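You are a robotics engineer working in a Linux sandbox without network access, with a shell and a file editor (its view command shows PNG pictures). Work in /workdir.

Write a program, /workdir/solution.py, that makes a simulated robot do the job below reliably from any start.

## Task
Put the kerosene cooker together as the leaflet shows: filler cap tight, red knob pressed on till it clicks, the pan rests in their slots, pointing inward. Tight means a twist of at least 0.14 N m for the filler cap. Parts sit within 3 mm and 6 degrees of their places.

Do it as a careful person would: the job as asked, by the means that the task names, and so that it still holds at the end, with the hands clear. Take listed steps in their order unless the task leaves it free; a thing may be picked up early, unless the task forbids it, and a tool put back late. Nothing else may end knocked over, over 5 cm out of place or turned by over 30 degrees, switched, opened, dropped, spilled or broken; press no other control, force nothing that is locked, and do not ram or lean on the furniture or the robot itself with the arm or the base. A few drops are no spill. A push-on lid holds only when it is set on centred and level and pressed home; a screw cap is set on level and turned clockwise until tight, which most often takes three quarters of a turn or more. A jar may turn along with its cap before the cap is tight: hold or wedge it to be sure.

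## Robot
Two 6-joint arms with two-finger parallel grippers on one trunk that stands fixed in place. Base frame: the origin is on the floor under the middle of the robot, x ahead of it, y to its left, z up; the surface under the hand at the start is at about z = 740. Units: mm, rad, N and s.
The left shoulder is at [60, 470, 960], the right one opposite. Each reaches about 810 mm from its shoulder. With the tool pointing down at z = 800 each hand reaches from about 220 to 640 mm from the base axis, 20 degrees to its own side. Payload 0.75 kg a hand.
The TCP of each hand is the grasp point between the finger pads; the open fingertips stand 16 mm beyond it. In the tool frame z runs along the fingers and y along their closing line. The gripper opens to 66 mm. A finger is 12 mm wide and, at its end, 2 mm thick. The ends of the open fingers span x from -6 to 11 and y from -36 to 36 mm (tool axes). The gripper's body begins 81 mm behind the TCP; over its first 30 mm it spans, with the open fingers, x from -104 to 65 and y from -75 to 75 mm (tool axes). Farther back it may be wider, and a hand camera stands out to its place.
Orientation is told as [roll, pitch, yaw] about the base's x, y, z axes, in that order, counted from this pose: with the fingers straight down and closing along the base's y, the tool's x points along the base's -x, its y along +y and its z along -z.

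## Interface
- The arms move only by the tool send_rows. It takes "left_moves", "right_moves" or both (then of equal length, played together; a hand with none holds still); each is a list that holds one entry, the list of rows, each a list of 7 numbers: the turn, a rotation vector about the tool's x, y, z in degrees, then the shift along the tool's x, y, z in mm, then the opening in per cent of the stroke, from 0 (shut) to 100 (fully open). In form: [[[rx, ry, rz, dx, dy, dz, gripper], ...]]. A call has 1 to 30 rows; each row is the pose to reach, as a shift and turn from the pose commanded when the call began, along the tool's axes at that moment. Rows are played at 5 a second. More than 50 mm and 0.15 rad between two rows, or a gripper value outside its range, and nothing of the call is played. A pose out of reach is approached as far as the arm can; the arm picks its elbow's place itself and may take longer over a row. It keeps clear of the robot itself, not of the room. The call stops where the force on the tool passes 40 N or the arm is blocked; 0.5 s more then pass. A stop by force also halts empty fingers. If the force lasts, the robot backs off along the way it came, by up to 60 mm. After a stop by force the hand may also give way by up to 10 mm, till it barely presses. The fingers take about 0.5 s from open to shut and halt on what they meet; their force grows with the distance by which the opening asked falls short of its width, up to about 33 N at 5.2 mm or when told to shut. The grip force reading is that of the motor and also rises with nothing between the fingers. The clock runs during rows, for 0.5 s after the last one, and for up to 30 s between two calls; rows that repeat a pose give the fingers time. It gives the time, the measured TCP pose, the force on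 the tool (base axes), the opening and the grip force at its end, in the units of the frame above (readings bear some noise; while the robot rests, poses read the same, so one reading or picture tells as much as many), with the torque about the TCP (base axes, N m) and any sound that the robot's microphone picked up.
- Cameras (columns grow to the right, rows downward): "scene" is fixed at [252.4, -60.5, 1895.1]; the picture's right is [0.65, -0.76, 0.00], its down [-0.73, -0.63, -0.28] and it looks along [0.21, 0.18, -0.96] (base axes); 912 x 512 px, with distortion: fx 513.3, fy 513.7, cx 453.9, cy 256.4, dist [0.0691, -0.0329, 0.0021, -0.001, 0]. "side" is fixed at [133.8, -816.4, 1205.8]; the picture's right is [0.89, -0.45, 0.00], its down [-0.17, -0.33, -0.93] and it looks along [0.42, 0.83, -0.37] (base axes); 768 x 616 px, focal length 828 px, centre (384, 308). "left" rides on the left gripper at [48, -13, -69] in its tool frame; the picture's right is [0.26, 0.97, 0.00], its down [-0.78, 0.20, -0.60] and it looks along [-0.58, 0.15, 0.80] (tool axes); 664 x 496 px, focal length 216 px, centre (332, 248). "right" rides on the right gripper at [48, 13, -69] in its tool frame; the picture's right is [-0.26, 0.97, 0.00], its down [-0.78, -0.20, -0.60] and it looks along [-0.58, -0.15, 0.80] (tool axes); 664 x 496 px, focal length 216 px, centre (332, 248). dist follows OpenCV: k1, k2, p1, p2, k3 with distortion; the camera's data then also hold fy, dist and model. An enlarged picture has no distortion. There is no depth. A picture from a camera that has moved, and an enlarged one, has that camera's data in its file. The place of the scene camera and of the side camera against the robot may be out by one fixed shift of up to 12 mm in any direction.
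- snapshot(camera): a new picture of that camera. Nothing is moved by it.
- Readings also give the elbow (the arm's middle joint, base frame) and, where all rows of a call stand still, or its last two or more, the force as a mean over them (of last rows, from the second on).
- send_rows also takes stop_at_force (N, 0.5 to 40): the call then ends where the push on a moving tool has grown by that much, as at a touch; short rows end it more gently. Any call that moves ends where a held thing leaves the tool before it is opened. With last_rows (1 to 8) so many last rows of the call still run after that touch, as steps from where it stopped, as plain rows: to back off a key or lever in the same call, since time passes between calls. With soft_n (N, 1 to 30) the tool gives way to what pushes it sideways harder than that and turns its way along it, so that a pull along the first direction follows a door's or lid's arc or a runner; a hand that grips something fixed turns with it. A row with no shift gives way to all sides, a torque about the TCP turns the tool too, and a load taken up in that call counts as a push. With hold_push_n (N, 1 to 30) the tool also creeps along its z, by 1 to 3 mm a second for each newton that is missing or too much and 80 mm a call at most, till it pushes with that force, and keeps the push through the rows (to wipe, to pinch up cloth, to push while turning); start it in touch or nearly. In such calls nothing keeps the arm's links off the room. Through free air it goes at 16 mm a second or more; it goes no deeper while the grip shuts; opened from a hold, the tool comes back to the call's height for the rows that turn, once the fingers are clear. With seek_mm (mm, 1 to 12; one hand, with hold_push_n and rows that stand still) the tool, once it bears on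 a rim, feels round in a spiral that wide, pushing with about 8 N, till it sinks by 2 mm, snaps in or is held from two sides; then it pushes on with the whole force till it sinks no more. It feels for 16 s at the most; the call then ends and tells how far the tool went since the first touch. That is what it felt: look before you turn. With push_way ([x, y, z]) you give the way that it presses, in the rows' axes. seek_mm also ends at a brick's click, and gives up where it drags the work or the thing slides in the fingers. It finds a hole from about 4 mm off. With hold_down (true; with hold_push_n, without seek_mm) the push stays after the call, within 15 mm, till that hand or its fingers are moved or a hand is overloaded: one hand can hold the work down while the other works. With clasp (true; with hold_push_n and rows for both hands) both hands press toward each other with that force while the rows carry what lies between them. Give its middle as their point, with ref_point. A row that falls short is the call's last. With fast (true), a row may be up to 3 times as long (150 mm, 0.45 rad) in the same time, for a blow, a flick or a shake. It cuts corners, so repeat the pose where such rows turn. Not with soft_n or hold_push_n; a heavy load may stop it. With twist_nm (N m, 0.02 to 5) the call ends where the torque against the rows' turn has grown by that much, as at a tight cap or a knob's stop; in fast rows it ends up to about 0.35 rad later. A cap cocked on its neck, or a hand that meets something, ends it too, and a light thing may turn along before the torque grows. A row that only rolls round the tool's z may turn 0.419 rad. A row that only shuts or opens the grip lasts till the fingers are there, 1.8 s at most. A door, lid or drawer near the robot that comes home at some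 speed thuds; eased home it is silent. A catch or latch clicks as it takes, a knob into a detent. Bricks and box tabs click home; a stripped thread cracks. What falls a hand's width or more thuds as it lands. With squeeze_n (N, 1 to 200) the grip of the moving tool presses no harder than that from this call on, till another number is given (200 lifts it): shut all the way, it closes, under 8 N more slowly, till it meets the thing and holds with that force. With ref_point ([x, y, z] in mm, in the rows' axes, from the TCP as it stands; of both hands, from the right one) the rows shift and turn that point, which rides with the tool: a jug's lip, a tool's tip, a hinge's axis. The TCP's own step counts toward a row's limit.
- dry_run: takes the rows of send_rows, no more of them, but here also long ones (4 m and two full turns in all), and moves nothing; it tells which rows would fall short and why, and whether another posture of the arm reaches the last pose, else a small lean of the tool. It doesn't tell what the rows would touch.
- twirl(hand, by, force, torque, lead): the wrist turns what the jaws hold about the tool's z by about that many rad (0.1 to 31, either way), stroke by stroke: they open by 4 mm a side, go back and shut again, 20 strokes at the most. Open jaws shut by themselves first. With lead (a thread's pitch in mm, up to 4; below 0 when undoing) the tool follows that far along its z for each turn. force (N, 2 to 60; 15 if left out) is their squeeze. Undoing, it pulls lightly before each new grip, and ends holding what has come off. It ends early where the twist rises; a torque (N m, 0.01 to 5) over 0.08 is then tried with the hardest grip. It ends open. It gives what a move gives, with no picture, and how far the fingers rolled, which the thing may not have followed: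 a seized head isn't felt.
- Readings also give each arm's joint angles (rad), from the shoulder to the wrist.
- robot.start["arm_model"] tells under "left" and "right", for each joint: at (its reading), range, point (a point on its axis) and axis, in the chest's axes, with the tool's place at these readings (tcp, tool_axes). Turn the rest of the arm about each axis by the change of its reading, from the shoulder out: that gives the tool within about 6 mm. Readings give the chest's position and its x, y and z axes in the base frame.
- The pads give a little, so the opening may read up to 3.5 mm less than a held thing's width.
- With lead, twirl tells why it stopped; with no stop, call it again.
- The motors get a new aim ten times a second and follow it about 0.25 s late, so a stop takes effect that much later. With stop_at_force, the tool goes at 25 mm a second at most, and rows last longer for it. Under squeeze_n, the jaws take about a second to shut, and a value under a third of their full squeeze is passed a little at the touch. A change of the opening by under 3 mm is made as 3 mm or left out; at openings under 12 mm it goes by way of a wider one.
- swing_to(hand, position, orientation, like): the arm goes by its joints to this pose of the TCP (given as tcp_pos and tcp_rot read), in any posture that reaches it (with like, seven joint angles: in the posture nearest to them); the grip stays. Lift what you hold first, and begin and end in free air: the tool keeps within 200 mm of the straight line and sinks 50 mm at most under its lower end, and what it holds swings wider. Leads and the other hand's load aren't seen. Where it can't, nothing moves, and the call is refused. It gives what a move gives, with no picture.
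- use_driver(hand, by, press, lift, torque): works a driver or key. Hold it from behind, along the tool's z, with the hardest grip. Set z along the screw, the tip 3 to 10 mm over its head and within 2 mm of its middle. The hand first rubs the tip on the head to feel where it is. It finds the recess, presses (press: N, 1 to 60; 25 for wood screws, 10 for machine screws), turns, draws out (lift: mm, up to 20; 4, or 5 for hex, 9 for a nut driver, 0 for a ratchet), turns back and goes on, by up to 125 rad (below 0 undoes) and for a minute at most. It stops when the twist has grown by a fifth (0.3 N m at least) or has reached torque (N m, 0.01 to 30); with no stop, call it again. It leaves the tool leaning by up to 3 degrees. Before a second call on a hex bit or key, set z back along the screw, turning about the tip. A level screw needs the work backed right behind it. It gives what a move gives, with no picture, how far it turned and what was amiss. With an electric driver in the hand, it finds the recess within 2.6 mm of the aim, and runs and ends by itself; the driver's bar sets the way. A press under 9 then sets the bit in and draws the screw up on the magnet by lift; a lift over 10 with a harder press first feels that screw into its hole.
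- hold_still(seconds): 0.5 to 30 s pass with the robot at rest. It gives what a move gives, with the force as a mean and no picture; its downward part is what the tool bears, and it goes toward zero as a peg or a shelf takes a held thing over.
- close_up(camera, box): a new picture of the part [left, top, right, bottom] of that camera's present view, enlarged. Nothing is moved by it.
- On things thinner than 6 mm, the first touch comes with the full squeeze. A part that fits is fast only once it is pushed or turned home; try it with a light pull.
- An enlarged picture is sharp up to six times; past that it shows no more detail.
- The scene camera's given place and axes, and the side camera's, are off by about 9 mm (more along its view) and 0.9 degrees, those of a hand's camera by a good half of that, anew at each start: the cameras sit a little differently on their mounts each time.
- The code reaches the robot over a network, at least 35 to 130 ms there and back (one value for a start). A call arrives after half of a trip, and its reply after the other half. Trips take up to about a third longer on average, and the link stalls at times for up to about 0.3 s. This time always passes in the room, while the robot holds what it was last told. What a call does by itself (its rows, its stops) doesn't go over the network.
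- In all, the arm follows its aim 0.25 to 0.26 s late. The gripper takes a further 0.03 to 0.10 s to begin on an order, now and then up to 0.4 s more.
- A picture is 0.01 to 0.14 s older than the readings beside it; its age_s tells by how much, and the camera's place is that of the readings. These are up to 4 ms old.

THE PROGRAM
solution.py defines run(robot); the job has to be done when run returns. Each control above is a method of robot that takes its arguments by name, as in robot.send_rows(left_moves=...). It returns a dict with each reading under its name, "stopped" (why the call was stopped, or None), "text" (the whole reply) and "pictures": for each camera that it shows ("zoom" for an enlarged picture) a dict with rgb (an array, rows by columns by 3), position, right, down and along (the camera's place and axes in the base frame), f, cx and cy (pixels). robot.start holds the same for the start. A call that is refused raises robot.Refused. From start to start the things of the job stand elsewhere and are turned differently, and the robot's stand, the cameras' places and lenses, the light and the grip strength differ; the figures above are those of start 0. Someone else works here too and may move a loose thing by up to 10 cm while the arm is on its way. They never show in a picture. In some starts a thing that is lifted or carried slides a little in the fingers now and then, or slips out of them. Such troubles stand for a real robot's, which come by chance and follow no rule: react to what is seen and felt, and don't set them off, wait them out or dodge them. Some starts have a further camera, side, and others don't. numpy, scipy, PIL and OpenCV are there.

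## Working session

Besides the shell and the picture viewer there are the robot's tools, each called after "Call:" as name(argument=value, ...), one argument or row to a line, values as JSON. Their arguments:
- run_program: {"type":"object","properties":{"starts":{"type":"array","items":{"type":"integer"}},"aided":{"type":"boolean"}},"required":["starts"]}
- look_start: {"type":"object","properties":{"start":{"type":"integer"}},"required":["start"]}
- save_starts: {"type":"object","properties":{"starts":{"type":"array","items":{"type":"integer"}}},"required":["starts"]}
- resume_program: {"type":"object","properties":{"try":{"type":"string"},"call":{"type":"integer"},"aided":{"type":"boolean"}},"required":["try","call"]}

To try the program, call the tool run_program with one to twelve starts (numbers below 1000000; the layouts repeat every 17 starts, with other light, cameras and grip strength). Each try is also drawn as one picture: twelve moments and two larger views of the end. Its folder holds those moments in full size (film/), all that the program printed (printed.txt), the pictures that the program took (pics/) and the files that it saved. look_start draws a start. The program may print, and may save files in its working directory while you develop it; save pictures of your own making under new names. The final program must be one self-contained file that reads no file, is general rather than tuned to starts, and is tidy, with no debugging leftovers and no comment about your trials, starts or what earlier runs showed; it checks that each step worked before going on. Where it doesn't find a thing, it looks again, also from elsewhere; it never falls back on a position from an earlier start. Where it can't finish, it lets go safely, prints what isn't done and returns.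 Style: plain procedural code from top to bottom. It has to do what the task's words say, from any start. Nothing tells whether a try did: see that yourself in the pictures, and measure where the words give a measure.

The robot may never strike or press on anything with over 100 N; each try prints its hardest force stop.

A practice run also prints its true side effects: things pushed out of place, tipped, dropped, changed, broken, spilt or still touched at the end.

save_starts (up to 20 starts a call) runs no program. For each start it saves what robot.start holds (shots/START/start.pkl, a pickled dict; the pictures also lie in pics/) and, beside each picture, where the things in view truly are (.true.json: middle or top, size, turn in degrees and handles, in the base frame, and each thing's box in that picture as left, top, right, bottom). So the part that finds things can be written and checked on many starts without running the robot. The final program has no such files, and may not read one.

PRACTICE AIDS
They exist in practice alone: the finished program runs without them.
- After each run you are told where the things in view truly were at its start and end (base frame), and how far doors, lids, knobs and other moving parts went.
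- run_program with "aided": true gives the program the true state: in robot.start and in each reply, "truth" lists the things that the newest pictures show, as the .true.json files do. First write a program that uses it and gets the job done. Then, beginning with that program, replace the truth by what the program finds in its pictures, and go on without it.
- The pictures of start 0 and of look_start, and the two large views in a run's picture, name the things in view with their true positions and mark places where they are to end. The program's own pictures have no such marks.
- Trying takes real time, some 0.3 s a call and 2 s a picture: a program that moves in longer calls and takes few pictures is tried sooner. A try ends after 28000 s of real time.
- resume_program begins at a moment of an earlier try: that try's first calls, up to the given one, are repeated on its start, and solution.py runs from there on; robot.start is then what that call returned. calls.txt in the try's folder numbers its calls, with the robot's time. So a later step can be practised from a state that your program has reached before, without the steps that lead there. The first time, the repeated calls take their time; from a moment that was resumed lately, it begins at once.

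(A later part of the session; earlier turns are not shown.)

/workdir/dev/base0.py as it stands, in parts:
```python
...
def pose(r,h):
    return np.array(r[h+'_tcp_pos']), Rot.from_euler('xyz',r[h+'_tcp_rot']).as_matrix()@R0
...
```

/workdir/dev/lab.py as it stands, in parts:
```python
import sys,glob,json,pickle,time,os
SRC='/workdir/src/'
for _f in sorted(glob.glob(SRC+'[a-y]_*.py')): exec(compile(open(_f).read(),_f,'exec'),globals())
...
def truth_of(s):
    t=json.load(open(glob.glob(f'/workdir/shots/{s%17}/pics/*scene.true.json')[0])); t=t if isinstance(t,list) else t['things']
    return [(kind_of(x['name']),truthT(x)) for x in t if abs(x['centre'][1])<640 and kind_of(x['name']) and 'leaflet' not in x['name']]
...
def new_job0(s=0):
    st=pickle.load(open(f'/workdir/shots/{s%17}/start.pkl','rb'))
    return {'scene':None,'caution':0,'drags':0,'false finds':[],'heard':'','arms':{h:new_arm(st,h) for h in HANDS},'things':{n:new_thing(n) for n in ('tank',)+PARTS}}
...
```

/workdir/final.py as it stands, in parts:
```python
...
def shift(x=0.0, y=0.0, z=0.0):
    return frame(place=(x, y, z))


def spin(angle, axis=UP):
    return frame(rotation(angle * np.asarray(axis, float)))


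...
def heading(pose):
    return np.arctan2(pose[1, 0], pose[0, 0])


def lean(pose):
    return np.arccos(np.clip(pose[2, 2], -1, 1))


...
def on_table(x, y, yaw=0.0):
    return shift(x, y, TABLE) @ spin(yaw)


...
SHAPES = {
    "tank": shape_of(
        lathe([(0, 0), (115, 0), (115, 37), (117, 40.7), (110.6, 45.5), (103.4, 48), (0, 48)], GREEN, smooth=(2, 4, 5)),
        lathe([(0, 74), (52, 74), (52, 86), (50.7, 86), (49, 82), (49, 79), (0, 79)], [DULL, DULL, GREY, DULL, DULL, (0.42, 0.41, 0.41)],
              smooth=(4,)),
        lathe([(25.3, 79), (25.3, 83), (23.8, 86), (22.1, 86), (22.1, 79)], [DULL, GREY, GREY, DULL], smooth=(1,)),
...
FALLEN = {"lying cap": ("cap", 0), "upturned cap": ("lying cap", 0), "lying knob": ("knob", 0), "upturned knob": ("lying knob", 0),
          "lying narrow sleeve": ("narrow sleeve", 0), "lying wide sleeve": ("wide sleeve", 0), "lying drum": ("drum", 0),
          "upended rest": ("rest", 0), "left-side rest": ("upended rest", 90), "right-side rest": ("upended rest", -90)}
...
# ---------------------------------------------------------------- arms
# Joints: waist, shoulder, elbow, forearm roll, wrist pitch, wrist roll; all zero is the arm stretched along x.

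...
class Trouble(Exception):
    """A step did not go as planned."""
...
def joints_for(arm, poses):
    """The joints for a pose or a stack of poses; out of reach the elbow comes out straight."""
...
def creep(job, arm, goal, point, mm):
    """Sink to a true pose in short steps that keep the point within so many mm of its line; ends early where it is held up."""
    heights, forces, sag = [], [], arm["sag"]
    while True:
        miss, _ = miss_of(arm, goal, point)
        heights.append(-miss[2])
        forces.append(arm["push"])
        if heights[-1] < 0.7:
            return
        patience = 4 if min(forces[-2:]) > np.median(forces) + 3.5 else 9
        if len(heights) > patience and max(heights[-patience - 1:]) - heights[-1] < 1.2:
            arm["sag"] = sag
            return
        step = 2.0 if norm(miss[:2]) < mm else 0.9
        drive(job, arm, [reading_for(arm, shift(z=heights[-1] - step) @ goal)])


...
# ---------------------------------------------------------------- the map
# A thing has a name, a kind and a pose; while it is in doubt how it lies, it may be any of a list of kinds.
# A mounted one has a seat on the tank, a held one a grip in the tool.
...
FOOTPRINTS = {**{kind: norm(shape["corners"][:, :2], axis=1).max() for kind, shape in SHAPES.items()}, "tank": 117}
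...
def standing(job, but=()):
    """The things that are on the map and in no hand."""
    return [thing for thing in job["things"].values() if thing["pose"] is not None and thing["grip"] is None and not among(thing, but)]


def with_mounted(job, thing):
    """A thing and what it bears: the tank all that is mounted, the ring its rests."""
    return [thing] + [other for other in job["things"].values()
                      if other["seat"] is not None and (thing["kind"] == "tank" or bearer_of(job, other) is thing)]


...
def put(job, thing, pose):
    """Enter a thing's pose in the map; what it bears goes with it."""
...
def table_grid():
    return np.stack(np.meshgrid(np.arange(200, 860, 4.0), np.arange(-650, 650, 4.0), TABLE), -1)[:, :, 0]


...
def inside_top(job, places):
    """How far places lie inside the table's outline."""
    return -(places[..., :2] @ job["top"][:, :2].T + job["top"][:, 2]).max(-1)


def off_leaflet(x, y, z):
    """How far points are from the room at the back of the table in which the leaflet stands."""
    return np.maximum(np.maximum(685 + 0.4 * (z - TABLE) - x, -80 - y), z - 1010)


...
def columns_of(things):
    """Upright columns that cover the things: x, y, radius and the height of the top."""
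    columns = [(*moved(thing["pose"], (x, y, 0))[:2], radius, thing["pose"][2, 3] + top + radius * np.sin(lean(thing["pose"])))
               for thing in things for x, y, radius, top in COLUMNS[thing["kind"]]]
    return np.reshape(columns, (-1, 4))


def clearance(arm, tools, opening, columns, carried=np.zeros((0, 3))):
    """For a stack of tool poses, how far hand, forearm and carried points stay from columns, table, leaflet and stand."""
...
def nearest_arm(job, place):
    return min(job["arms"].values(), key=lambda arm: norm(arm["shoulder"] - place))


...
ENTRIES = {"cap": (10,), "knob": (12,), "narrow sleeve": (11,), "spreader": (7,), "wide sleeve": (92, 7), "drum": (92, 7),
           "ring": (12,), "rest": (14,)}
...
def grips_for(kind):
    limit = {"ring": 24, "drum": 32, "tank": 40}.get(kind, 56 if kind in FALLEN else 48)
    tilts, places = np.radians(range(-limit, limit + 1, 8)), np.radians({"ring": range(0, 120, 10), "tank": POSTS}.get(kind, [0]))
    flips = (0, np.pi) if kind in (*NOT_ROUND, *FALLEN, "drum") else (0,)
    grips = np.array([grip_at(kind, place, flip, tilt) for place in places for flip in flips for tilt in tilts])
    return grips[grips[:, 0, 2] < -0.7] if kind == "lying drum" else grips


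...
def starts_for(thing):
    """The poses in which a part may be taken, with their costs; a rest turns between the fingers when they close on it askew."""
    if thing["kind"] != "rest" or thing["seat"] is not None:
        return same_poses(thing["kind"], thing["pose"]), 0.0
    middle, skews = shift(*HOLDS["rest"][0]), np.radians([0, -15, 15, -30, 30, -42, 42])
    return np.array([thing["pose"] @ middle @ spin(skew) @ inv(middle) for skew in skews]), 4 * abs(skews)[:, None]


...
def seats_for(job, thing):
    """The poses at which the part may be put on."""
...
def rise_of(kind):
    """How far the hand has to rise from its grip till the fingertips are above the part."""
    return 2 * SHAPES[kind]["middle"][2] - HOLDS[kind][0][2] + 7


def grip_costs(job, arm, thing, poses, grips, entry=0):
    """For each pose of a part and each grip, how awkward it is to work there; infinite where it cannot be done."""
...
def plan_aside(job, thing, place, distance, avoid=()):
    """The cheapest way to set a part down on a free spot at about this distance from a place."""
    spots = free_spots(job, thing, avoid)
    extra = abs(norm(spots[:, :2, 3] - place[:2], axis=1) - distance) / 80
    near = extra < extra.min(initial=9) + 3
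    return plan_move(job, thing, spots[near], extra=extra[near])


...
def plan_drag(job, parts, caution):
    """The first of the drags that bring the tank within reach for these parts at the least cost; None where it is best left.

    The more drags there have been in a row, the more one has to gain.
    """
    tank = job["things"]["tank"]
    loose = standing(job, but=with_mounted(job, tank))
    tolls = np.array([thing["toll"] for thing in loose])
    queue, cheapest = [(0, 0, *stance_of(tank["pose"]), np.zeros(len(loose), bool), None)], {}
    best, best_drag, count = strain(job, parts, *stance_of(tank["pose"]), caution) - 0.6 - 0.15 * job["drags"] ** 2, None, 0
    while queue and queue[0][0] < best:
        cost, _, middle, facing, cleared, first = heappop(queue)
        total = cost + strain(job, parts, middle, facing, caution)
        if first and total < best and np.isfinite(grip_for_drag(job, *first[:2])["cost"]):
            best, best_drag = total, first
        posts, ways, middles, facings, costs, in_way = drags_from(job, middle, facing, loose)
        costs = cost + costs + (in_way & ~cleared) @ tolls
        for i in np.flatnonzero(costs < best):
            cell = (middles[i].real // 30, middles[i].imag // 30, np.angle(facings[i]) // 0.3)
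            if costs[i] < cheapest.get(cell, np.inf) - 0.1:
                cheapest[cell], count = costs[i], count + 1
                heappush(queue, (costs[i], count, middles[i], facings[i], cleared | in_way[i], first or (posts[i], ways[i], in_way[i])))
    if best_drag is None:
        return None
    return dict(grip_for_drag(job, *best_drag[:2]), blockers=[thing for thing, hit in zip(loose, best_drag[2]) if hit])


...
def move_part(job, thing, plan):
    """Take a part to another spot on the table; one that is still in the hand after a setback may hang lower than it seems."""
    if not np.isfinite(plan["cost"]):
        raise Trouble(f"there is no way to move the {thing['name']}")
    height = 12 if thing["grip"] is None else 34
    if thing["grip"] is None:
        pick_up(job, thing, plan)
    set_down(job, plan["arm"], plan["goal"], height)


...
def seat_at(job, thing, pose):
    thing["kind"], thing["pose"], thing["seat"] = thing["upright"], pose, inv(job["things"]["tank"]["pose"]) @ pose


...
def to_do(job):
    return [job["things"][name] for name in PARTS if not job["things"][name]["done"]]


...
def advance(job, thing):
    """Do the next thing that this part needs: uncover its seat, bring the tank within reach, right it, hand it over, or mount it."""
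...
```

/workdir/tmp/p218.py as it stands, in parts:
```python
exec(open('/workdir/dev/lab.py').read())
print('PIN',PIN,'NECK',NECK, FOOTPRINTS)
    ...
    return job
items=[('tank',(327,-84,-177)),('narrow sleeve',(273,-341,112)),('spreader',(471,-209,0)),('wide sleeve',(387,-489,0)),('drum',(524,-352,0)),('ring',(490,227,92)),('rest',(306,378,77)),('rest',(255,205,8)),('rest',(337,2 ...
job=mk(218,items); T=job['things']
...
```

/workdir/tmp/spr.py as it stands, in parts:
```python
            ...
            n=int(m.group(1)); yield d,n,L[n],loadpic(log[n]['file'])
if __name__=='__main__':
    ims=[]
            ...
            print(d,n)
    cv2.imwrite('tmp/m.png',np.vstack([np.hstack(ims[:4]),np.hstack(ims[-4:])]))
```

```bash
cd /workdir && cat > dev/plansim.py <<'EOF'
import os; os.environ['OMP_NUM_THREADS']=os.environ['OPENBLAS_NUM_THREADS']='1'
exec(open('/workdir/dev/lab.py').read().replace("SRC='/workdir/src/'","SRC=os.environ.get('SRC','/workdir/src/')"))
import copy
FILES=sorted(glob.glob('/workdir/runs/04[0-8]_*/states.pkl'))
EV=[]
def inspect(job,thing): thing['in doubt']=False
def jitter(pose,mm,deg):
    return shift(*R.normal(0,mm,2))@pose@spin(np.radians(R.normal(0,deg)))
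def move_part(job,thing,plan):
    if not np.isfinite(plan['cost']): raise Trouble('no way to move '+thing['name'])
    EV.append('mv-'+thing['name'][:4]); pose=plan['goal']
    if lean(pose)>1: pose,thing['kind']=pose@SHAPES[thing['kind']]['tip'],FALLEN[thing['kind']][0]
    thing['pose'],thing['seat']=jitter(on_table(*pose[:2,3],heading(pose)),2,2),None
def take(job,arm,thing,grip): pass
def drag_tank(job,drag):
    tank=job['things']['tank']; way=np.vstack([columns_of([dict(tank,pose=pose)]) for pose in drag['passed']])
    for thing in drag['blockers']:
        plan=plan_aside(job,thing,nearest_arm(job,thing['pose'][:3,3])['shoulder'],430,way)
        if not np.isfinite(plan['cost']): thing['toll']+=6; EV.append('toll'); return
        move_part(job,thing,plan)
    job['drags']+=1; EV.append('drag'); put(job,tank,jitter(drag['passed'][-1],5,4))
def mount(job,thing,plan):
    EV.append(thing['name'][:4].upper()+plan['arm']['hand'][0]); goal=plan['goal']
    seat_at(job,thing,goal); thing['done']=True
    if thing['kind'] in('cap','knob'): put(job,job['things']['tank'],jitter(job['things']['tank']['pose'],2,1.5))
def fits(job,thing,pose):
    size=FOOTPRINTS[thing['kind']]
    if inside_top(job,pose[:2,3])<size+3 or off_leaflet(*pose[:3,3])<size-40: return False
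    mine=columns_of([dict(thing,pose=pose)]); other=columns_of(standing(job,but=with_mounted(job,thing)))
    return (norm(mine[:,None,:2]-other[:,:2],axis=2)-mine[:,None,2]-other[:,2]).min()>6
def shove(job,thing,mm,deg):
    for _ in range(40):
        a=R.uniform(0,7); d=R.uniform(.3,1)*mm; pose=shift(d*np.cos(a),d*np.sin(a))@thing['pose']@spin(np.radians(R.uniform(-deg,deg)))
        if fits(job,thing,pose): put(job,thing,pose); EV.append('~'+thing['name'][:4]); return
def setup(seed):
    global R
    R=np.random.default_rng(seed); f=FILES[seed%len(FILES)]; st=pickle.load(open(f,'rb'))
    job=copy.deepcopy(st[sorted(st)[1]]); job.setdefault('drags',0); EV.clear()
    for t in job['things'].values(): t['patience']=32
    if any(t['pose'] is None for t in job['things'].values()): return None
    if seed>=1000:
        shove(job,job['things']['tank'],50,180 if seed>=2000 else 15)
        for t in standing(job)[1:]: shove(job,t,50,180)
        EV.clear()
    return job
def sim(seed,stop=None):
    job=setup(seed)
    if job is None: return None
    left=R.integers(0,3)
    while to_do(job) and to_do(job)[0]['patience']>0:
        thing=to_do(job)[0]; thing['patience']-=1
        if left and R.random()<.12 and thing['seat'] is None:
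            left-=1; shove(job,job['things']['tank'] if thing['kind']=='cap' and R.random()<.5 else thing,100,30)
        if stop and stop(job): return job
        try: advance(job,thing)
        except Trouble as e:
            EV.append('!'); 
            if EV[-3:]==['!']*3: break
    return job
if __name__=='__main__':
    for seed in eval(sys.argv[1]):
        t=time.time(); job=sim(seed)
        if job is None: continue
        T=job['things']['tank']['pose']
        print(seed,'FAIL '+to_do(job)[0]['name'] if to_do(job) else 'ok',len(EV),'%.0fs'%(time.time()-t),' '.join(EV),T[:2,3].round(),round(np.degrees(heading(T))),flush=True)
EOF
(SRC=/workdir/src_049/ timeout 500 python3 dev/plansim.py "range(0,40,2)" > tmp/ps_a.txt 2>&1 &  SRC=/workdir/src_049/ timeout 500 python3 dev/plansim.py "range(1001,1040,2)" > tmp/ps_b.txt 2>&1; wait); cat tmp/ps_a.txt tmp/ps_b.txt | cut -c1-220
```

```text
0 ok 15 5s CAPr KNOBr NARRr SPREr ~wide WIDEr DRUMr drag ~ring mv-rest drag RINGl RESTl RESTl RESTl [325.  25.] -76
2 ok 17 5s drag drag CAPr KNOBr NARRr SPREr WIDEr DRUMr drag drag ~ring mv-rest drag RINGl RESTl RESTl RESTl [401. 106.] -126
4 ok 16 7s drag mv-cap CAPr KNOBr NARRr SPREr WIDEr DRUMr drag drag mv-rest drag RINGl RESTl RESTl RESTl [376.  68.] -77
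6 ok 17 4s drag mv-wide drag drag CAPr KNOBr ~narr NARRr SPREr WIDEl DRUMr mv-rest drag RINGl RESTl RESTl RESTl [373.  62.] -87
8 ok 14 6s CAPr KNOBr NARRr SPREr WIDEr DRUMr mv-rest mv-rest drag RINGl ~rest RESTl RESTl RESTl [354.  55.] -87
10 ok 14 12s mv-rest drag drag CAPr KNOBr NARRr SPREr WIDEr DRUMr drag RINGl RESTl RESTl RESTr [314.  -4.] -110
12 ok 13 4s CAPr KNOBr NARRr ~spre SPREr WIDEr DRUMr mv-rest drag RINGl RESTl RESTl RESTl [331.  16.] -55
14 ok 19 44s mv-wide mv-rest drag drag mv-knob drag mv-cap CAPr KNOBr NARRr SPREr WIDEr DRUMr mv-rest drag RINGl RESTl RESTl RESTl [382.  57.] 0
16 ok 18 8s drag ~cap CAPr KNOBr NARRr SPREr WIDEr DRUMr drag drag drag mv-rest mv-rest drag RINGl RESTl RESTl RESTl [420. 108.] -123
18 ok 14 3s mv-wide drag CAPr KNOBr NARRr SPREr WIDEr DRUMr drag drag RINGl RESTl RESTl RESTl [389.  31.] -79
20 ok 14 5s CAPr ~knob KNOBr NARRr ~spre SPREr WIDEr DRUMr drag RINGl RESTl RESTl mv-rest RESTr [389.  86.] -97
22 ok 20 18s mv-wide drag ~cap mv-knob mv-narr drag ~cap drag CAPr KNOBr NARRr SPREr WIDEr DRUMr drag RINGl RESTl RESTl mv-rest RESTl [384.  74.] 130
24 ok 17 12s drag CAPr KNOBr NARRr SPREr ~wide WIDEr DRUMr drag mv-rest drag drag RINGl RESTl RESTl mv-rest RESTl [367.  47.] 98
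26 ok 14 8s drag CAPr KNOBr NARRr SPREr WIDEr DRUMr drag mv-rest drag RINGl RESTl RESTl RESTl [372.  45.] 128
28 ok 15 3s mv-narr drag CAPr KNOBr NARRr SPREr WIDEr ~drum DRUMr mv-rest drag RINGl RESTl RESTl RESTl [403. 106.] -90
30 ok 13 4s mv-rest drag CAPr KNOBr NARRr SPREr WIDEr DRUMr drag RINGl RESTl RESTl RESTl [414.  82.] -107
32 ok 13 2s drag CAPr KNOBr NARRr SPREr WIDEr DRUMr drag RINGl ~rest RESTl RESTl RESTl [316.  30.] -128
34 ok 25 22s mv-cap drag mv-spre mv-wide drag drag CAPr KNOBr NARRr SPREr WIDEr DRUMr drag drag toll mv-rest drag drag drag mv-rest drag RINGl RESTl RESTl RESTl [392.  60.] 16
36 ok 16 12s drag CAPr KNOBr NARRr SPREr WIDEr DRUMr mv-rest drag drag RINGl ~rest RESTl RESTl mv-rest RESTl [327.  28.] 128
38 ok 17 8s drag drag CAPr KNOBr NARRr SPREr WIDEr DRUMr drag drag mv-rest mv-rest drag RINGl RESTl RESTl RESTl [417. 100.] -113
1001 ok 13 6s CAPr KNOBr NARRr SPREr WIDEr DRUMr mv-rest mv-rest drag RINGl RESTl RESTl RESTl [362.  69.] -92
1003 ok 19 24s mv-wide drag drag mv-knob mv-wide drag CAPr KNOBr NARRr SPREr WIDEr DRUMr mv-rest mv-rest drag RINGl RESTl RESTl RESTl [372.  76.] -3
1005 ok 15 20s drag ~tank drag CAPr KNOBr NARRr SPREr WIDEr DRUMr drag drag RINGl RESTl RESTl RESTl [371.  33.] -117
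1007 ok 18 14s drag mv-cap CAPr ~knob KNOBr NARRr SPREr WIDEr DRUMr drag mv-rest mv-rest drag RINGl RESTl RESTl ~rest RESTl [384.  35.] -92
1009 ok 17 6s mv-wide mv-rest drag drag mv-cap CAPr KNOBr NARRr SPREr ~wide WIDEr DRUMr drag RINGl RESTl RESTl RESTl [404.  78.] -112
1011 ok 14 5s drag CAPr KNOBr NARRr SPREr WIDEr DRUMr mv-rest mv-rest drag RINGl RESTl RESTl RESTl [384.  41.] -87
1013 ok 18 5s mv-rest drag drag drag ~tank drag CAPr KNOBr NARRr ~spre SPREr WIDEr DRUMr drag RINGl RESTr RESTl RESTl [326.  15.] -108
1015 ok 15 52s drag CAPr KNOBr NARRr SPREr WIDEr DRUMr drag mv-rest drag RINGl RESTl RESTl ~rest RESTr [384. 127.] -104
1017 ok 17 10s drag mv-cap CAPr ~knob KNOBr NARRr SPREr WIDEr DRUMr drag mv-rest drag RINGl RESTl RESTl mv-rest RESTl [399.  45.] -82
1019 ok 17 8s drag CAPr ~knob KNOBr NARRr SPREr WIDEr DRUMr drag mv-rest mv-rest drag ~ring RINGl RESTl RESTl RESTl [364.  50.] 133
1021 ok 21 17s drag mv-narr mv-wide drag mv-cap mv-knob mv-wide drag drag CAPr KNOBr NARRr SPREr WIDEr DRUMr drag drag RINGl RESTl RESTl RESTl [434. 105.] 121
1023 ok 14 2s drag CAPr KNOBr NARRr SPREr WIDEr DRUMr mv-rest drag RINGl RESTl RESTl ~rest RESTl [343.  36.] -76
1025 ok 19 16s mv-wide mv-rest drag mv-knob drag mv-knob drag CAPr KNOBr NARRr SPREr WIDEr DRUMr drag drag RINGl RESTl RESTl RESTl [382.  27.] -3
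1027 ok 20 14s mv-narr drag CAPr KNOBr NARRr SPREr WIDEr DRUMr drag drag drag drag mv-rest mv-rest drag drag RINGl RESTl RESTl RESTl [433. 106.] -107
1029 ok 16 4s mv-wide drag mv-cap CAPr KNOBr NARRr SPREr WIDEr DRUMr ~ring mv-rest drag RINGl RESTl RESTl RESTl [379.  72.] -100
1031 ok 13 18s CAPr KNOBr NARRr SPREr WIDEr DRUMr mv-rest drag drag RINGl RESTl RESTl RESTl [380.  29.] 16
1033 ok 16 12s drag CAPr KNOBr NARRr SPREr WIDEr DRUMr drag mv-rest drag mv-rest drag RINGl RESTl RESTl RESTl [349.  56.] 155
1035 ok 15 4s drag drag CAPr KNOBr NARRr SPREr WIDEr DRUMr mv-rest drag RINGl ~rest RESTl RESTl RESTl [389.  71.] -88
1037 ok 14 5s mv-rest drag CAPr ~knob KNOBr NARRr SPREr WIDEr DRUMr drag RINGl RESTr RESTl RESTl [387.  71.] -99
1039 ok 14 4s drag drag CAPr ~knob KNOBr NARRr SPREr WIDEr DRUMr drag RINGl RESTl RESTl RESTl [348.  22.] 144
```

```bash
cd /workdir && (SRC=/workdir/src_049/ timeout 560 python3 dev/plansim.py "range(2000,2200)" > tmp/ps_a.txt 2>&1 &  SRC=/workdir/src_049/ timeout 560 python3 dev/plansim.py "range(1040,1240)" > tmp/ps_b.txt 2>&1; wait); wc -l tmp/ps_a.txt tmp/ps_b.txt; grep -h -v " ok " tmp/ps_a.txt tmp/ps_b.txt | cut -c1-320
```

```text
  25 tmp/ps_a.txt
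  25 tmp/ps_b.txt
  50 total
2000 FAIL narrow sleeve 10 48s mv-knob mv-wide drag drag ~cap CAPr KNOBr ! ! ! [ 379. -132.] 128
2004 FAIL rest 2 20 88s mv-spre drag CAPr KNOBr ~narr NARRr SPREr WIDEr DRUMr drag drag mv-rest mv-rest drag ~ring RINGl RESTl ! ! ! [374. 174.] 8
2014 FAIL cap 6 8s mv-cap mv-cap mv-ring ! ! ! [605. -68.] 176
1051 FAIL narrow sleeve 7 79s CAPr KNOBr drag ~narr ! ! ! [402. -89.] -60
1063 FAIL narrow sleeve 6 65s drag CAPr KNOBr ! ! ! [ 367. -116.] 98
1064 FAIL narrow sleeve 6 82s CAPr KNOBr drag ! ! ! [414. -90.] -100
```

```bash
cd /workdir && cat > dev/planview.py <<'EOF'
import sys
src=open('/workdir/dev/plansim.py').read().split("if __name__")[0]; exec(src)
def top(job,label,k=.45):
    im=np.full((int(720*k),int(1340*k),3),255,np.uint8); P=lambda x,y:(int((670-y)*k),int((860-x)*k))
    for a in job['arms'].values():
        for r in (550,690): cv2.circle(im,P(*a['shoulder'][:2]),int(r*k),(255,200,200) if r>600 else (150,220,150),1)
    g=table_grid()[::2,::2].reshape(-1,3); m=abs(inside_top(job,g))<4
    for p in g[m]: cv2.circle(im,P(*p[:2]),1,(150,150,150),-1)
    for t in standing(job):
        for x,y,r,z in columns_of([t]): cv2.circle(im,P(x,y),max(int(r*k),1),{'cap':(0,160,220),'knob':(0,0,255),'spreader':(200,0,200),'tank':(0,120,0),'narrow sleeve':(255,0,0)}.get(t['kind'],(0,0,0)),1,cv2.LINE_AA)
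    cv2.putText(im,label,(4,16),0,.6,(0,0,255),2); cv2.rectangle(im,(0,0),im.shape[1::-1],(0,0,0)); return im
if __name__=='__main__':
    ims=[]
    for seed in eval(sys.argv[1]):
        f='/workdir/tmp/fail%d.pkl'%seed
        if len(sys.argv)>2 or not os.path.exists(f): pickle.dump(sim(seed),open(f,'wb'))
        job=pickle.load(open(f,'rb'))
        if not to_do(job): continue
        t=to_do(job)[0]; ims.append(top(job,'%d %s'%(seed,t['name'])))
        goals=seats_for(job,t); grips=grips_for(t['kind']); st,_=starts_for(t)
        print(seed,t['name'],t['pose'][:2,3],job['caution'],job['drags'])
        for a in job['arms'].values():
            print('  ',a['hand'],'take',np.isfinite(grip_costs(job,a,t,st,grips)).sum(0),'put',np.isfinite(grip_costs(job,a,t,goals,grips,ENTRIES[t['kind']][0])).sum(0))
    ims+=[0*ims[0]]*(len(ims)%2)
    cv2.imwrite('tmp/m.png',np.vstack([np.hstack(ims[i:i+2]) for i in range(0,len(ims),2)]))
EOF
SRC=/workdir/src_049/ python3 dev/planview.py "[2000,2004,2014,1051,1063,1064]"
```

```text
2000 narrow sleeve [ 780.25 -248.69] 3 0
   left take [0 0 0 0 0 0 0 0 0 0 0 0 0] put [1 1 1 0 0 0 0 0 0 0 2 4 2]
   right take [0 0 0 0 0 0 0 0 0 0 0 0 0] put [ 2  7 12 21 21 22 22 22 22 22 23 14  4]
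2004 rest 2 [629.23   2.08] 3 0
   left take [0 0 0 0 0 0 0 0 0 0 0 0 0 0 0 0 0 0 0 0 0 0 0 0 0 0] put [2 2 2 2 2 2 2 2 2 1 1 1 1 1 1 1 2 2 2 2 2 2 2 2 2 2]
   right take [0 0 0 0 0 0 0 0 0 0 0 0 0 0 0 0 0 0 0 0 0 0 0 0 0 0] put [0 0 0 0 0 0 0 0 0 0 0 1 1 1 1 0 0 0 0 0 0 0 0 0 0 0]
2014 cap [482.22 487.05] 3 0
   left take [12 15 17 18 21 21 21 22 23 21 20 18 12] put [0 0 0 0 0 0 0 0 0 0 0 0 0]
   right take [0 0 0 0 0 0 0 0 0 0 0 0 0] put [0 0 0 0 0 0 0 0 0 0 0 0 0]
1051 narrow sleeve [ 783.48 -360.85] 3 1
   left take [0 0 0 0 0 0 0 0 0 0 0 0 0] put [1 3 4 5 0 0 0 0 0 4 6 5 2]
   right take [0 0 0 0 0 0 0 0 0 0 0 0 0] put [ 1  5  9 16 19 21 21 22 16 15 14 10  3]
1063 narrow sleeve [ 726.21 -137.59] 3 0
   left take [0 0 0 0 0 0 0 0 0 0 0 0 0] put [1 3 5 3 0 0 0 0 0 2 5 6 1]
   right take [0 0 0 0 0 0 0 0 0 0 0 0 0] put [ 1  6 13 21 21 22 22 22 22 22 19 12  3]
1064 narrow sleeve [ 755.04 -243.8 ] 3 1
   left take [0 0 0 0 0 0 0 0 0 0 0 0 0] put [1 3 2 0 0 0 0 0 0 0 4 5 2]
   right take [0 0 0 0 0 0 0 0 0 0 0 0 0] put [ 2  6 10 16 18 21 22 22 15 13 13  8  2]
```

View /workdir/tmp/m.png

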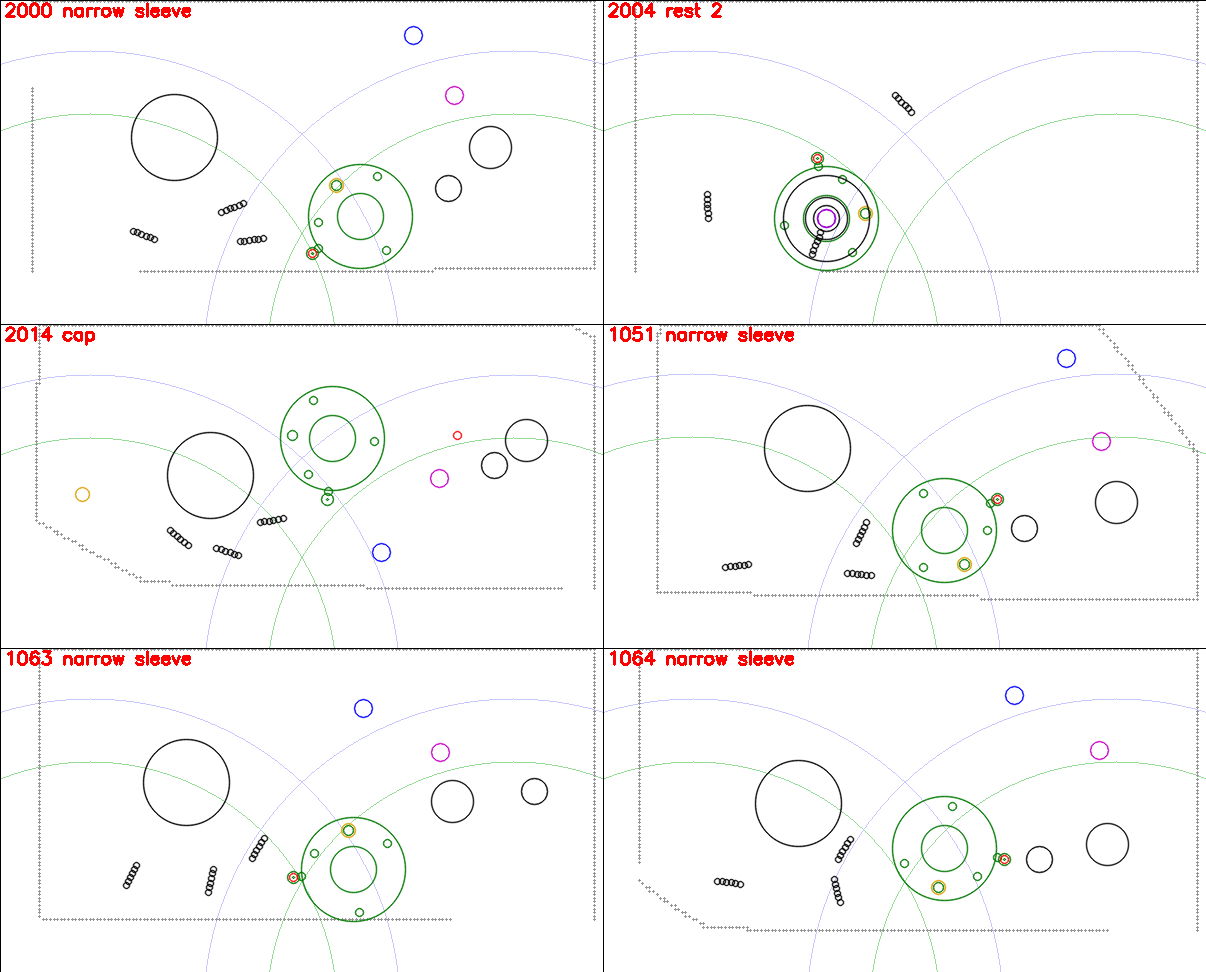

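```bash
cd /workdir && cat > tmp/reach.py <<'EOF'
exec(open('/workdir/dev/lab.py').read())
st=pickle.load(open('/workdir/shots/0/start.pkl','rb')); print(np.array(st['arm_model']['right']['range']))
job=new_job0(0); arm=job['arms']['right']; print(arm['links'],arm['shoulder'])
sh=[a['shoulder'][:2] for a in job['arms'].values()]
D={}
for s in range(17):
    for k,T in truth_of(s): D.setdefault(k,[]).append(min(norm(T[:2,3]-x) for x in sh))
for k in D: print(k,np.sort(D[k]).round()[[0,1,-6,-5,-4,-3,-2,-1]])
for kind in ('cap','knob','narrow sleeve','spreader','wide sleeve','drum','rest','ring'):
    t=job['things'][kind+' 1' if kind=='rest' else kind]; out=[]
    for c in (0,3):
      job['caution']=c
      for yaw in ((0,45,90) if kind=='rest' else (0,)):
        best=0
        for r in range(600,860,5):
            t['pose']=on_table(60+r,-470,np.radians(yaw)); s_,_=starts_for(t); g=grips_for(kind)
            c_=grip_costs(job,arm,t,s_,g)
            if np.isfinite(c_).any(): best=r; gi=np.unravel_index(c_.argmin(),c_.shape); tool=s_[gi[0]]@g[gi[1]]
        out.append((best,round(np.degrees(np.arccos(-tool[2,2]))),joints_for(arm,tool).round(2)[[2,4]].tolist()))
    t['pose']=None; print(kind,out)
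EOF
python3 tmp/reach.py
```

```text
[[-3.05  3.05]
 [-1.82  1.22]
 [ 0.    0.  ]
 [ 0.03  3.11]
 [-3.05  3.05]
 [-1.83  2.2 ]
 [-3.05  3.05]]
[305.82 300.03 199.75] [  59.8 -469.9  960.2]
tank [481. 519. 611. 632. 640. 650. 666. 668.]
narrow sleeve [249. 329. 422. 494. 496. 599. 729. 731.]
spreader [266. 275. 521. 533. 594. 605. 640. 711.]
wide sleeve [328. 396. 554. 596. 635. 664. 664. 668.]
drum [437. 449. 600. 633. 638. 641. 642. 693.]
ring [449. 452. 548. 556. 557. 561. 571. 578.]
rest [257. 263. 523. 537. 561. 581. 659. 719.]
cap [316. 336. 510. 510. 536. 574. 583. 615.]
knob [296. 306. 571. 596. 603. 610. 667. 698.]
cap [(715, 48, [0.69, 0.38]), (730, 48, [0.61, 0.31])]
knob [(715, 48, [0.69, 0.39]), (730, 48, [0.6, 0.32])]
narrow sleeve [(735, 48, [0.58, 0.4]), (745, 48, [0.45, 0.47])]
spreader [(720, 48, [0.67, 0.4]), (730, 48, [0.61, 0.32])]
wide sleeve [(735, 48, [0.58, 0.4]), (740, 48, [0.52, 0.43])]
drum [(700, 32, [0.55, 0.79]), (710, 32, [0.47, 0.91])]
rest [(715, 48, [0.66, 0.4]), (715, 48, [0.66, 0.41]), (665, 48, [0.64, 0.9]), (725, 48, [0.6, 0.33]), (730, 48, [0.56, 0.36]), (670, 48, [0.59, 0.91])]
ring [(695, 24, [0.55, 0.96]), (700, 24, [0.48, 0.99])]
```

```bash
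cd /workdir && cat > tmp/shoves.py <<'EOF'
exec(open('/workdir/dev/lab.py').read())
sh=[np.array([60,470]),np.array([60,-470])]
import re
for d in sorted(glob.glob('runs/04[0-8]_*')):
    if not os.path.exists(d+'/states.pkl'): continue
    txt=open(d+'/printed.txt').read() if os.path.exists(d+'/printed.txt') else ''
    if 'is not where it was' not in txt: continue
    st=pickle.load(open(d+'/states.pkl','rb')); said=open(d+'/said.txt').read(); ks=sorted(st)
    for m in re.finditer(r'TROUBLE (\d+) the (.*?) is not where it was',said):
        n=int(m[1]); name=m[2]
        a=[k for k in ks if k<n]; b=[k for k in ks if k>n+2]
        if not a or not b or name not in st[a[-1]]['things']: continue
        p,q=st[a[-1]]['things'][name]['pose'],st[b[0]]['things'][name]['pose']
        if p is None or q is None: continue
        print(d[5:],name,p[:2,3].round(),q[:2,3].round(),'by %.0f'%norm((p-q)[:2,3]),'dist %.0f -> %.0f'%tuple(min(norm(x[:2,3]-s) for s in sh) for x in (p,q)))
EOF
python3 tmp/shoves.py
```

```text
040_start87 narrow sleeve [ 374. -170.] [ 371. -222.] by 53 dist 434 -> 398
040_start88 tank [458. -70.] [550. -79.] by 93 dist 564 -> 627
041_start102 narrow sleeve [ 419. -349.] [ 474. -314.] by 65 dist 379 -> 442
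041_start103 tank [370. -35.] [435. -66.] by 73 dist 534 -> 552
041_start98 tank [422. 149.] [415.  58.] by 92 dist 484 -> 544
041_start99 spreader [ 468. -207.] [ 561. -237.] by 97 dist 486 -> 552
042_start111 knob [ 359. -385.] [ 334. -431.] by 53 dist 311 -> 277
042_start119 tank [526. 111.] [589. 109.] by 63 dist 588 -> 640
043_start122 drum [ 501. -318.] [ 510. -371.] by 53 dist 467 -> 461
043_start125 cap [ 326. -339.] [ 389. -366.] by 69 dist 296 -> 345
043_start128 spreader [ 263. -321.] [ 247. -244.] by 79 dist 252 -> 293
045_start208 wide sleeve [ 482. -523.] [ 520. -461.] by 73 dist 425 -> 460
046_start131 tank [468.  26.] [527.  47.] by 63 dist 603 -> 630
046_start132 tank [416. 158.] [425. 101.] by 58 dist 473 -> 519
046_start142 tank [413. -99.] [ 396. -186.] by 88 dist 512 -> 440
047_start146 spreader [ 309. -266.] [ 373. -255.] by 65 dist 322 -> 380
047_start146 ring [361.  72.] [361.  71.] by 0 dist 499 -> 499
047_start150 wide sleeve [ 390. -500.] [ 436. -448.] by 70 dist 332 -> 377
048_start152 knob [ 386. -406.] [ 448. -416.] by 63 dist 332 -> 392
048_start155 wide sleeve [ 557. -405.] [ 482. -429.] by 79 dist 501 -> 424
```

```bash
cd /workdir && cat > tmp/lay2.py <<'EOF'
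exec(open('/workdir/dev/lab.py').read())
k=.7; im=np.full((int(760*k),int(1500*k),3),255,np.uint8); P=lambda x,y:(int((750-y)*k),int((900-x)*k))
for y in (470,-470):
    for r in (550,730): cv2.circle(im,P(60,y),int(r*k),(255,200,200) if r>600 else (150,220,150),1)
C={'cap':(0,160,220),'knob':(0,0,255),'spreader':(200,0,200),'tank':(0,120,0),'narrow sleeve':(255,0,0),'wide sleeve':(200,200,0),'drum':(100,100,100),'ring':(0,0,0),'rest':(0,220,0)}
for s in range(17):
    t=json.load(open(glob.glob(f'/workdir/shots/{s%17}/pics/*scene.true.json')[0])); t=t if isinstance(t,list) else t['things']
    lf=[(x['centre'][:2],x['yaw']) for x in t if 'cooker leaflet' in x['name']]
    L=truth_of(s); print(s,lf,' '.join('%s(%d,%d,%d)'%(kk[:4],*T[:2,3],np.degrees(heading(T))) for kk,T in L))
    for kk,T in L:
        cv2.circle(im,P(*T[:2,3]),4,C[kk],-1); cv2.putText(im,str(s),np.add(P(*T[:2,3]),(5,3)),0,.35,C[kk])
cv2.imwrite('tmp/m.png',im)
EOF
python3 tmp/lay2.py
```

```text
0 [] tank(528,137,-13) narr(411,-340,-26) spre(727,-225,-46) wide(490,-57,-86) drum(643,-96,-105) ring(567,431,104) rest(377,454,131) rest(330,83,-164) rest(308,182,-25) cap(596,-240,-21) knob(386,-156,-19)
1 [] tank(433,-10,180) narr(428,-298,51) spre(534,-333,-63) wide(645,-157,174) drum(689,-344,98) ring(537,225,-89) rest(349,207,-50) rest(433,407,-140) rest(399,295,121) cap(489,-214,28) knob(350,-221,-79)
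2 [] tank(591,-65,-99) narr(358,-175,-80) spre(534,-314,-152) wide(589,-397,-160) drum(658,-515,-156) ring(588,298,88) rest(456,108,138) rest(376,206,101) rest(435,282,99) cap(360,-277,148) knob(645,-298,43)
3 [] tank(482,-43,-79) narr(354,-252,-172) spre(371,-374,170) wide(475,-436,162) drum(495,-310,77) ring(595,270,-91) rest(298,170,-119) rest(397,246,-91) rest(469,213,-91) cap(666,-364,-85) knob(657,-172,86)
4 [] tank(472,81,-89) narr(349,-278,-19) spre(454,-404,65) wide(391,-152,63) drum(591,-249,-157) ring(557,395,31) rest(381,247,56) rest(301,215,-117) rest(376,443,61) cap(627,-384,103) knob(295,-126,177)
5 [] tank(544,37,-85) narr(389,-278,-77) spre(581,-359,-12) wide(326,4,166) drum(628,-191,3) ring(508,410,-113) rest(588,229,153) rest(318,175,118) rest(344,380,-52) cap(370,-195,-148) knob(564,-298,23)
6 [] tank(420,-96,88) narr(709,-133,76) spre(624,-251,89) wide(566,-498,82) drum(505,-327,5) ring(534,265,-39) rest(315,196,71) rest(382,93,147) rest(354,416,13) cap(339,-321,-173) knob(613,-330,39)
7 [] tank(485,-52,-89) narr(759,-264,-142) spre(648,-388,80) wide(420,-257,-106) drum(497,-454,-26) ring(569,235,-22) rest(419,157,-94) rest(339,132,-46) rest(362,371,140) cap(515,-241,-9) knob(295,-202,-179)
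8 [] tank(479,-120,-179) narr(431,-350,142) spre(562,-330,164) wide(681,-224,161) drum(557,-511,-104) ring(577,213,125) rest(349,72,116) rest(335,214,127) rest(318,325,-18) cap(413,-490,-109) knob(363,-431,69)
9 [] tank(512,18,180) narr(451,-384,65) spre(283,-325,25) wide(552,-369,-12) drum(441,-233,-52) ring(487,333,-119) rest(281,302,-23) rest(318,-92,-82) rest(283,183,155) cap(341,-232,-176) knob(374,-365,-138)
10 [] tank(534,-52,6) narr(363,-176,-68) spre(320,-256,38) wide(671,-297,19) drum(548,-284,59) ring(586,287,-86) rest(386,299,-55) rest(306,179,-129) rest(364,369,155) cap(448,-298,8) knob(346,-394,7)
11 [] tank(437,-1,-89) narr(555,-491,-27) spre(361,-246,126) wide(452,-308,-176) drum(669,-270,174) ring(565,311,70) rest(404,273,-57) rest(617,-16,50) rest(319,250,15) cap(579,-338,-170) knob(522,-274,-99)
12 [] tank(479,26,-99) narr(386,-427,152) spre(333,-342,50) wide(392,-255,118) drum(589,-283,-59) ring(584,312,-85) rest(342,219,76) rest(310,-11,105) rest(406,420,104) cap(476,-319,70) knob(651,-392,156)
13 [] tank(417,148,79) narr(368,-84,-106) spre(657,-241,122) wide(451,-77,102) drum(590,-115,-35) ring(560,487,88) rest(634,147,88) rest(606,343,-127) rest(312,421,-166) cap(345,-198,136) knob(417,-162,-46)
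14 [] tank(436,-26,-180) narr(273,-341,112) spre(471,-209,-64) wide(387,-489,-79) drum(524,-352,70) ring(490,227,92) rest(306,378,77) rest(255,205,8) rest(337,241,-128) cap(373,-349,-168) knob(672,-135,-112)
15 [] tank(422,-17,-88) narr(410,-480,-166) spre(281,-307,-53) wide(599,-83,-5) drum(497,-309,-62) ring(541,239,-105) rest(379,190,-148) rest(261,96,114) rest(311,346,15) cap(366,-289,-179) knob(577,-159,-5)
16 [] tank(564,-35,7) narr(622,-263,-111) spre(504,-255,-142) wide(403,-254,-74) drum(585,-467,106) ring(541,220,-89) rest(372,81,40) rest(539,386,178) rest(394,175,9) cap(383,-76,53) knob(379,-403,-106)
```

View /workdir/tmp/m.png

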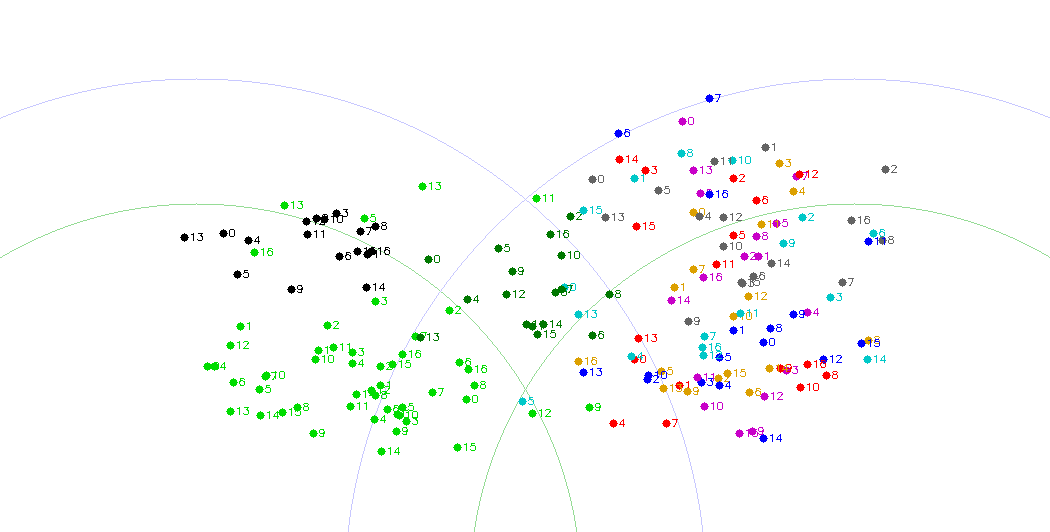

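```bash
cd /workdir && grep -n "^PADS\|^POSTS\|^SLOTS\|^NECK\|^PIN" src/*.py; cat > tmp/reach2.py <<'EOF'
exec(open('/workdir/dev/lab.py').read())
job=new_job0(0); arm=job['arms']['right']; t=job['things']['cap']; job['caution']=3
for r in (725,730,735,740,745,750,755):
    t['pose']=on_table(60+r,-470); s_,_=starts_for(t); g=grips_for('cap'); tools=(s_[:,None]@g).reshape(-1,4,4)
    i=np.argmax(tools[:,0,2]+1e-3*tools[:,2,0]); T=tools[i]
    print(r,T[:3,3],T[:3,0],joints_for(arm,T),joints_for(arm,shift(z=rise_of('cap')+12)@T),clearance(arm,T[None],50,np.zeros((0,4))))
gaps={}
for s in range(17):
    L=truth_of(s)
    for i,(a,A) in enumerate(L):
        g=min((norm((A-B)[:2,3])-FOOTPRINTS[a]-FOOTPRINTS[b]) for j,(b,B) in enumerate(L) if j!=i); gaps.setdefault(a,[]).append(round(g))
for a in gaps: print(a,sorted(gaps[a])[:8])
E=[]
for f in sorted(glob.glob('runs/04[6-8]_*/states.pkl')):
    st=pickle.load(open(f,'rb')); j=st[sorted(st)[1]]; s=int(f.split('start')[1].split('/')[0])
    xs=np.arange(200,400.); e=xs[inside_top(j,np.c_[xs,0*xs-100])>0][0]; L=truth_of(s)
    print(s%17,e,min(T[0,3]-FOOTPRINTS[k] for k,T in L).round(),L[0][1][0,3].round(),(j['things']['tank']['pose']-L[0][1])[:2,3].round(),end=' | ')
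EOF
python3 tmp/reach2.py
```

```text
src/b_shapes.py:5:PINK, MAROON, BRONZE, UNKNOWN = (0.95, 0.75, 0.72), (0.45, 0.13, 0.12), (0.45, 0.32, 0.12), (np.nan, np.nan, np.nan)
src/b_shapes.py:93:POSTS, SLOTS = (90, 210, 330), (30, 150, 270)
src/b_shapes.py:94:NECK, PIN = (0, -87.5), (135.2, 0)
src/f_look.py:3:PADS = (2.3, 0, 11)
725 [ 776.02 -470.    757.47] [ 0.67 -0.    0.74] [-0.   -0.21  0.67  0.    0.27  3.14] [-0.   -0.27  0.7   0.    0.31  3.14] [7.09]
730 [ 781.02 -470.    757.47] [ 0.67 -0.    0.74] [-0.   -0.19  0.62  0.    0.3   3.14] [-0.   -0.25  0.65  0.    0.33  3.14] [7.09]
735 [ 786.02 -470.    757.47] [ 0.67 -0.    0.74] [-0.   -0.16  0.56  0.    0.33  3.14] [-0.   -0.22  0.59  0.    0.36  3.14] [7.09]
740 [ 791.02 -470.    757.47] [ 0.67 -0.    0.74] [-0.   -0.13  0.5   0.    0.36  3.14] [-0.   -0.19  0.53  0.    0.39  3.14] [7.09]
745 [ 796.02 -470.    757.47] [ 0.67 -0.    0.74] [-0.   -0.1   0.43  0.    0.4   3.14] [-0.   -0.16  0.47  0.    0.42  3.14] [7.09]
750 [ 801.02 -470.    757.47] [ 0.67 -0.    0.74] [-0.   -0.06  0.35  0.    0.44  3.14] [-0.   -0.12  0.39  0.    0.46  3.14] [7.09]
755 [ 806.02 -470.    757.47] [ 0.67 -0.    0.74] [-0.   -0.    0.23  0.    0.5   3.14] [-0.   -0.07  0.29  0.    0.51  3.14] [7.09]
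tank [25, 32, 40, 42, 45, 46, 46, 48]
narrow sleeve [34, 48, 49, 50, 59, 63, 65, 67]
spreader [32, 48, 48, 49, 50, 50, 51, 55]
wide sleeve [34, 38, 40, 47, 50, 50, 51, 51]
drum [35, 36, 48, 49, 51, 54, 60, 66]
ring [13, 26, 28, 28, 28, 29, 40, 41]
rest [11, 11, 13, 16, 21, 21, 23, 23]
cap [35, 36, 48, 48, 49, 50, 50, 52]
knob [32, 38, 40, 48, 49, 50, 52, 60]
12 236.0 279.0 479.0 [-11.  -1.] | 13 281.0 281.0 417.0 [24. -4.] | 14 219.0 224.0 436.0 [-19. -26.] | 15 222.0 230.0 422.0 [18.  8.] | 16 297.0 341.0 565.0 [-13.  14.] | 0 253.0 277.0 529.0 [-3.  1.] | 1 270.0 316.0 434.0 [10.  2.] | 2 317.0 338.0 591.0 [ 11. -36.] | 3 266.0 267.0 482.0 [  9. -13.] | 4 263.0 270.0 472.0 [  9. -18.] | 5 255.0 287.0 545.0 [ 1. -7.] | 6 247.0 284.0 420.0 [-8. -2.] | 7 258.0 284.0 486.0 [1. 4.] | 8 241.0 287.0 479.0 [-16. -12.] | 9 220.0 250.0 512.0 [-5. -1.] | 10 249.0 275.0 535.0 [ -7. -13.] | 11 254.0 288.0 437.0 [-3. -3.] | 12 265.0 279.0 479.0 [9. 4.] | 13 278.0 281.0 417.0 [14.  9.] | 14 220.0 224.0 436.0 [  7. -11.] | 15 201.0 230.0 422.0 [-25.   9.] | 16 305.0 341.0 565.0 [ 2. -0.] | 0 247.0 277.0 529.0 [-8.  4.] | 1 261.0 316.0 434.0 [ 5. -7.] | 8 241.0 287.0 479.0 [-16. -12.] | 16 305.0 341.0 565.0 [ 2. -0.] | 2 277.0 338.0 591.0 [-26.  -8.] | 3 297.0 267.0 482.0 [43. 12.] | 4 249.0 270.0 472.0 [-4.  9.] | 5 254.0 287.0 545.0 [-3. 21.] | 6 253.0 284.0 420.0 [1. 4.] | 7 253.0 284.0 486.0 [-12. -25.] | 8 258.0 287.0 479.0 [ 0. 16.] | 9 226.0 250.0 512.0 [1. 5.] | 10 249.0 275.0 535.0 [-10.  -1.] | 11 255.0 288.0 437.0 [ -1. -25.] | 
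```

```bash
cd /workdir && python3 - <<'EOF'
s=open('dev/plansim.py').read()
s=s.replace('''def setup(seed):
    global R
''','''def synth(seed):
    global R
    R=np.random.default_rng(seed); job=new_job0(0); EV.clear(); U=R.uniform; T=job['things']
    edge=U(220,305); job['top']=ConvexHull([(edge,-640),(856,-640),(856,600),(edge,600)]).equations
    sh=np.array([a['shoulder'][:2] for a in job['arms'].values()]); ty=U(-125,150)
    T['tank']['pose']=on_table(edge+U(155,295),ty,np.radians(90*R.integers(4)+U(-14,14)))
    for name in ('ring','drum','wide sleeve','narrow sleeve','spreader','cap','knob','rest 1','rest 2','rest 3'):
        t=T[name]; size=FOOTPRINTS[t['kind']]
        for i in range(3000):
            if name=='ring': p=(U(485,600),ty+U(200,400))
            elif t['kind']=='rest': p=(U(edge+size+3,640 if R.random()<.3 else 470),U(ty-110,455))
            else: p=(U(edge+size+3,edge+500),U(-520,ty-30))
            if norm(sh-p,axis=1).min()>733 or p[1]>490 or off_leaflet(*p,740)<size-25: continue
            if min(norm(o['pose'][:2,3]-p)-size-FOOTPRINTS[o['kind']] for o in standing(job))<(11 if t['kind']=='rest' else 32): continue
            pose=on_table(*p,U(0,7))
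            if fits(job,t,pose): break
        else: return None
        t['pose']=pose
    e=R.normal(0,12,2)
    for t in T.values(): t['pose']=shift(*e)@t['pose']
    job['top'][:,2]-=job['top'][:,:2]@e
    for a in job['arms'].values(): a['errors'][18:20]=e+R.normal(0,4,2)
    return job
def setup(seed):
    global R
    if seed>=3000: return synth(seed)
''')
s=s.replace("if fits(job,thing,pose): put(job,thing,pose);","if fits(job,thing,pose) and min(norm(a['shoulder'][:2]-pose[:2,3]) for a in job['arms'].values())<660: put(job,thing,pose);")
open('dev/plansim.py','w').write(s)
EOF
(SRC=/workdir/src_049/ timeout 1700 python3 dev/plansim.py "range(3000,3100)" > tmp/ps_a.txt 2>&1 &  SRC=/workdir/src_049/ timeout 1700 python3 dev/plansim.py "range(3100,3200)" > tmp/ps_b.txt 2>&1; wait); wc -l tmp/ps_a.txt tmp/ps_b.txt; grep -h -v " ok " tmp/ps_a.txt tmp/ps_b.txt | cut -c1-320
```

```text
Still running in the background as job /tmp/bash_jobs.1000/2d40844b1a76 (pid 16708).
```

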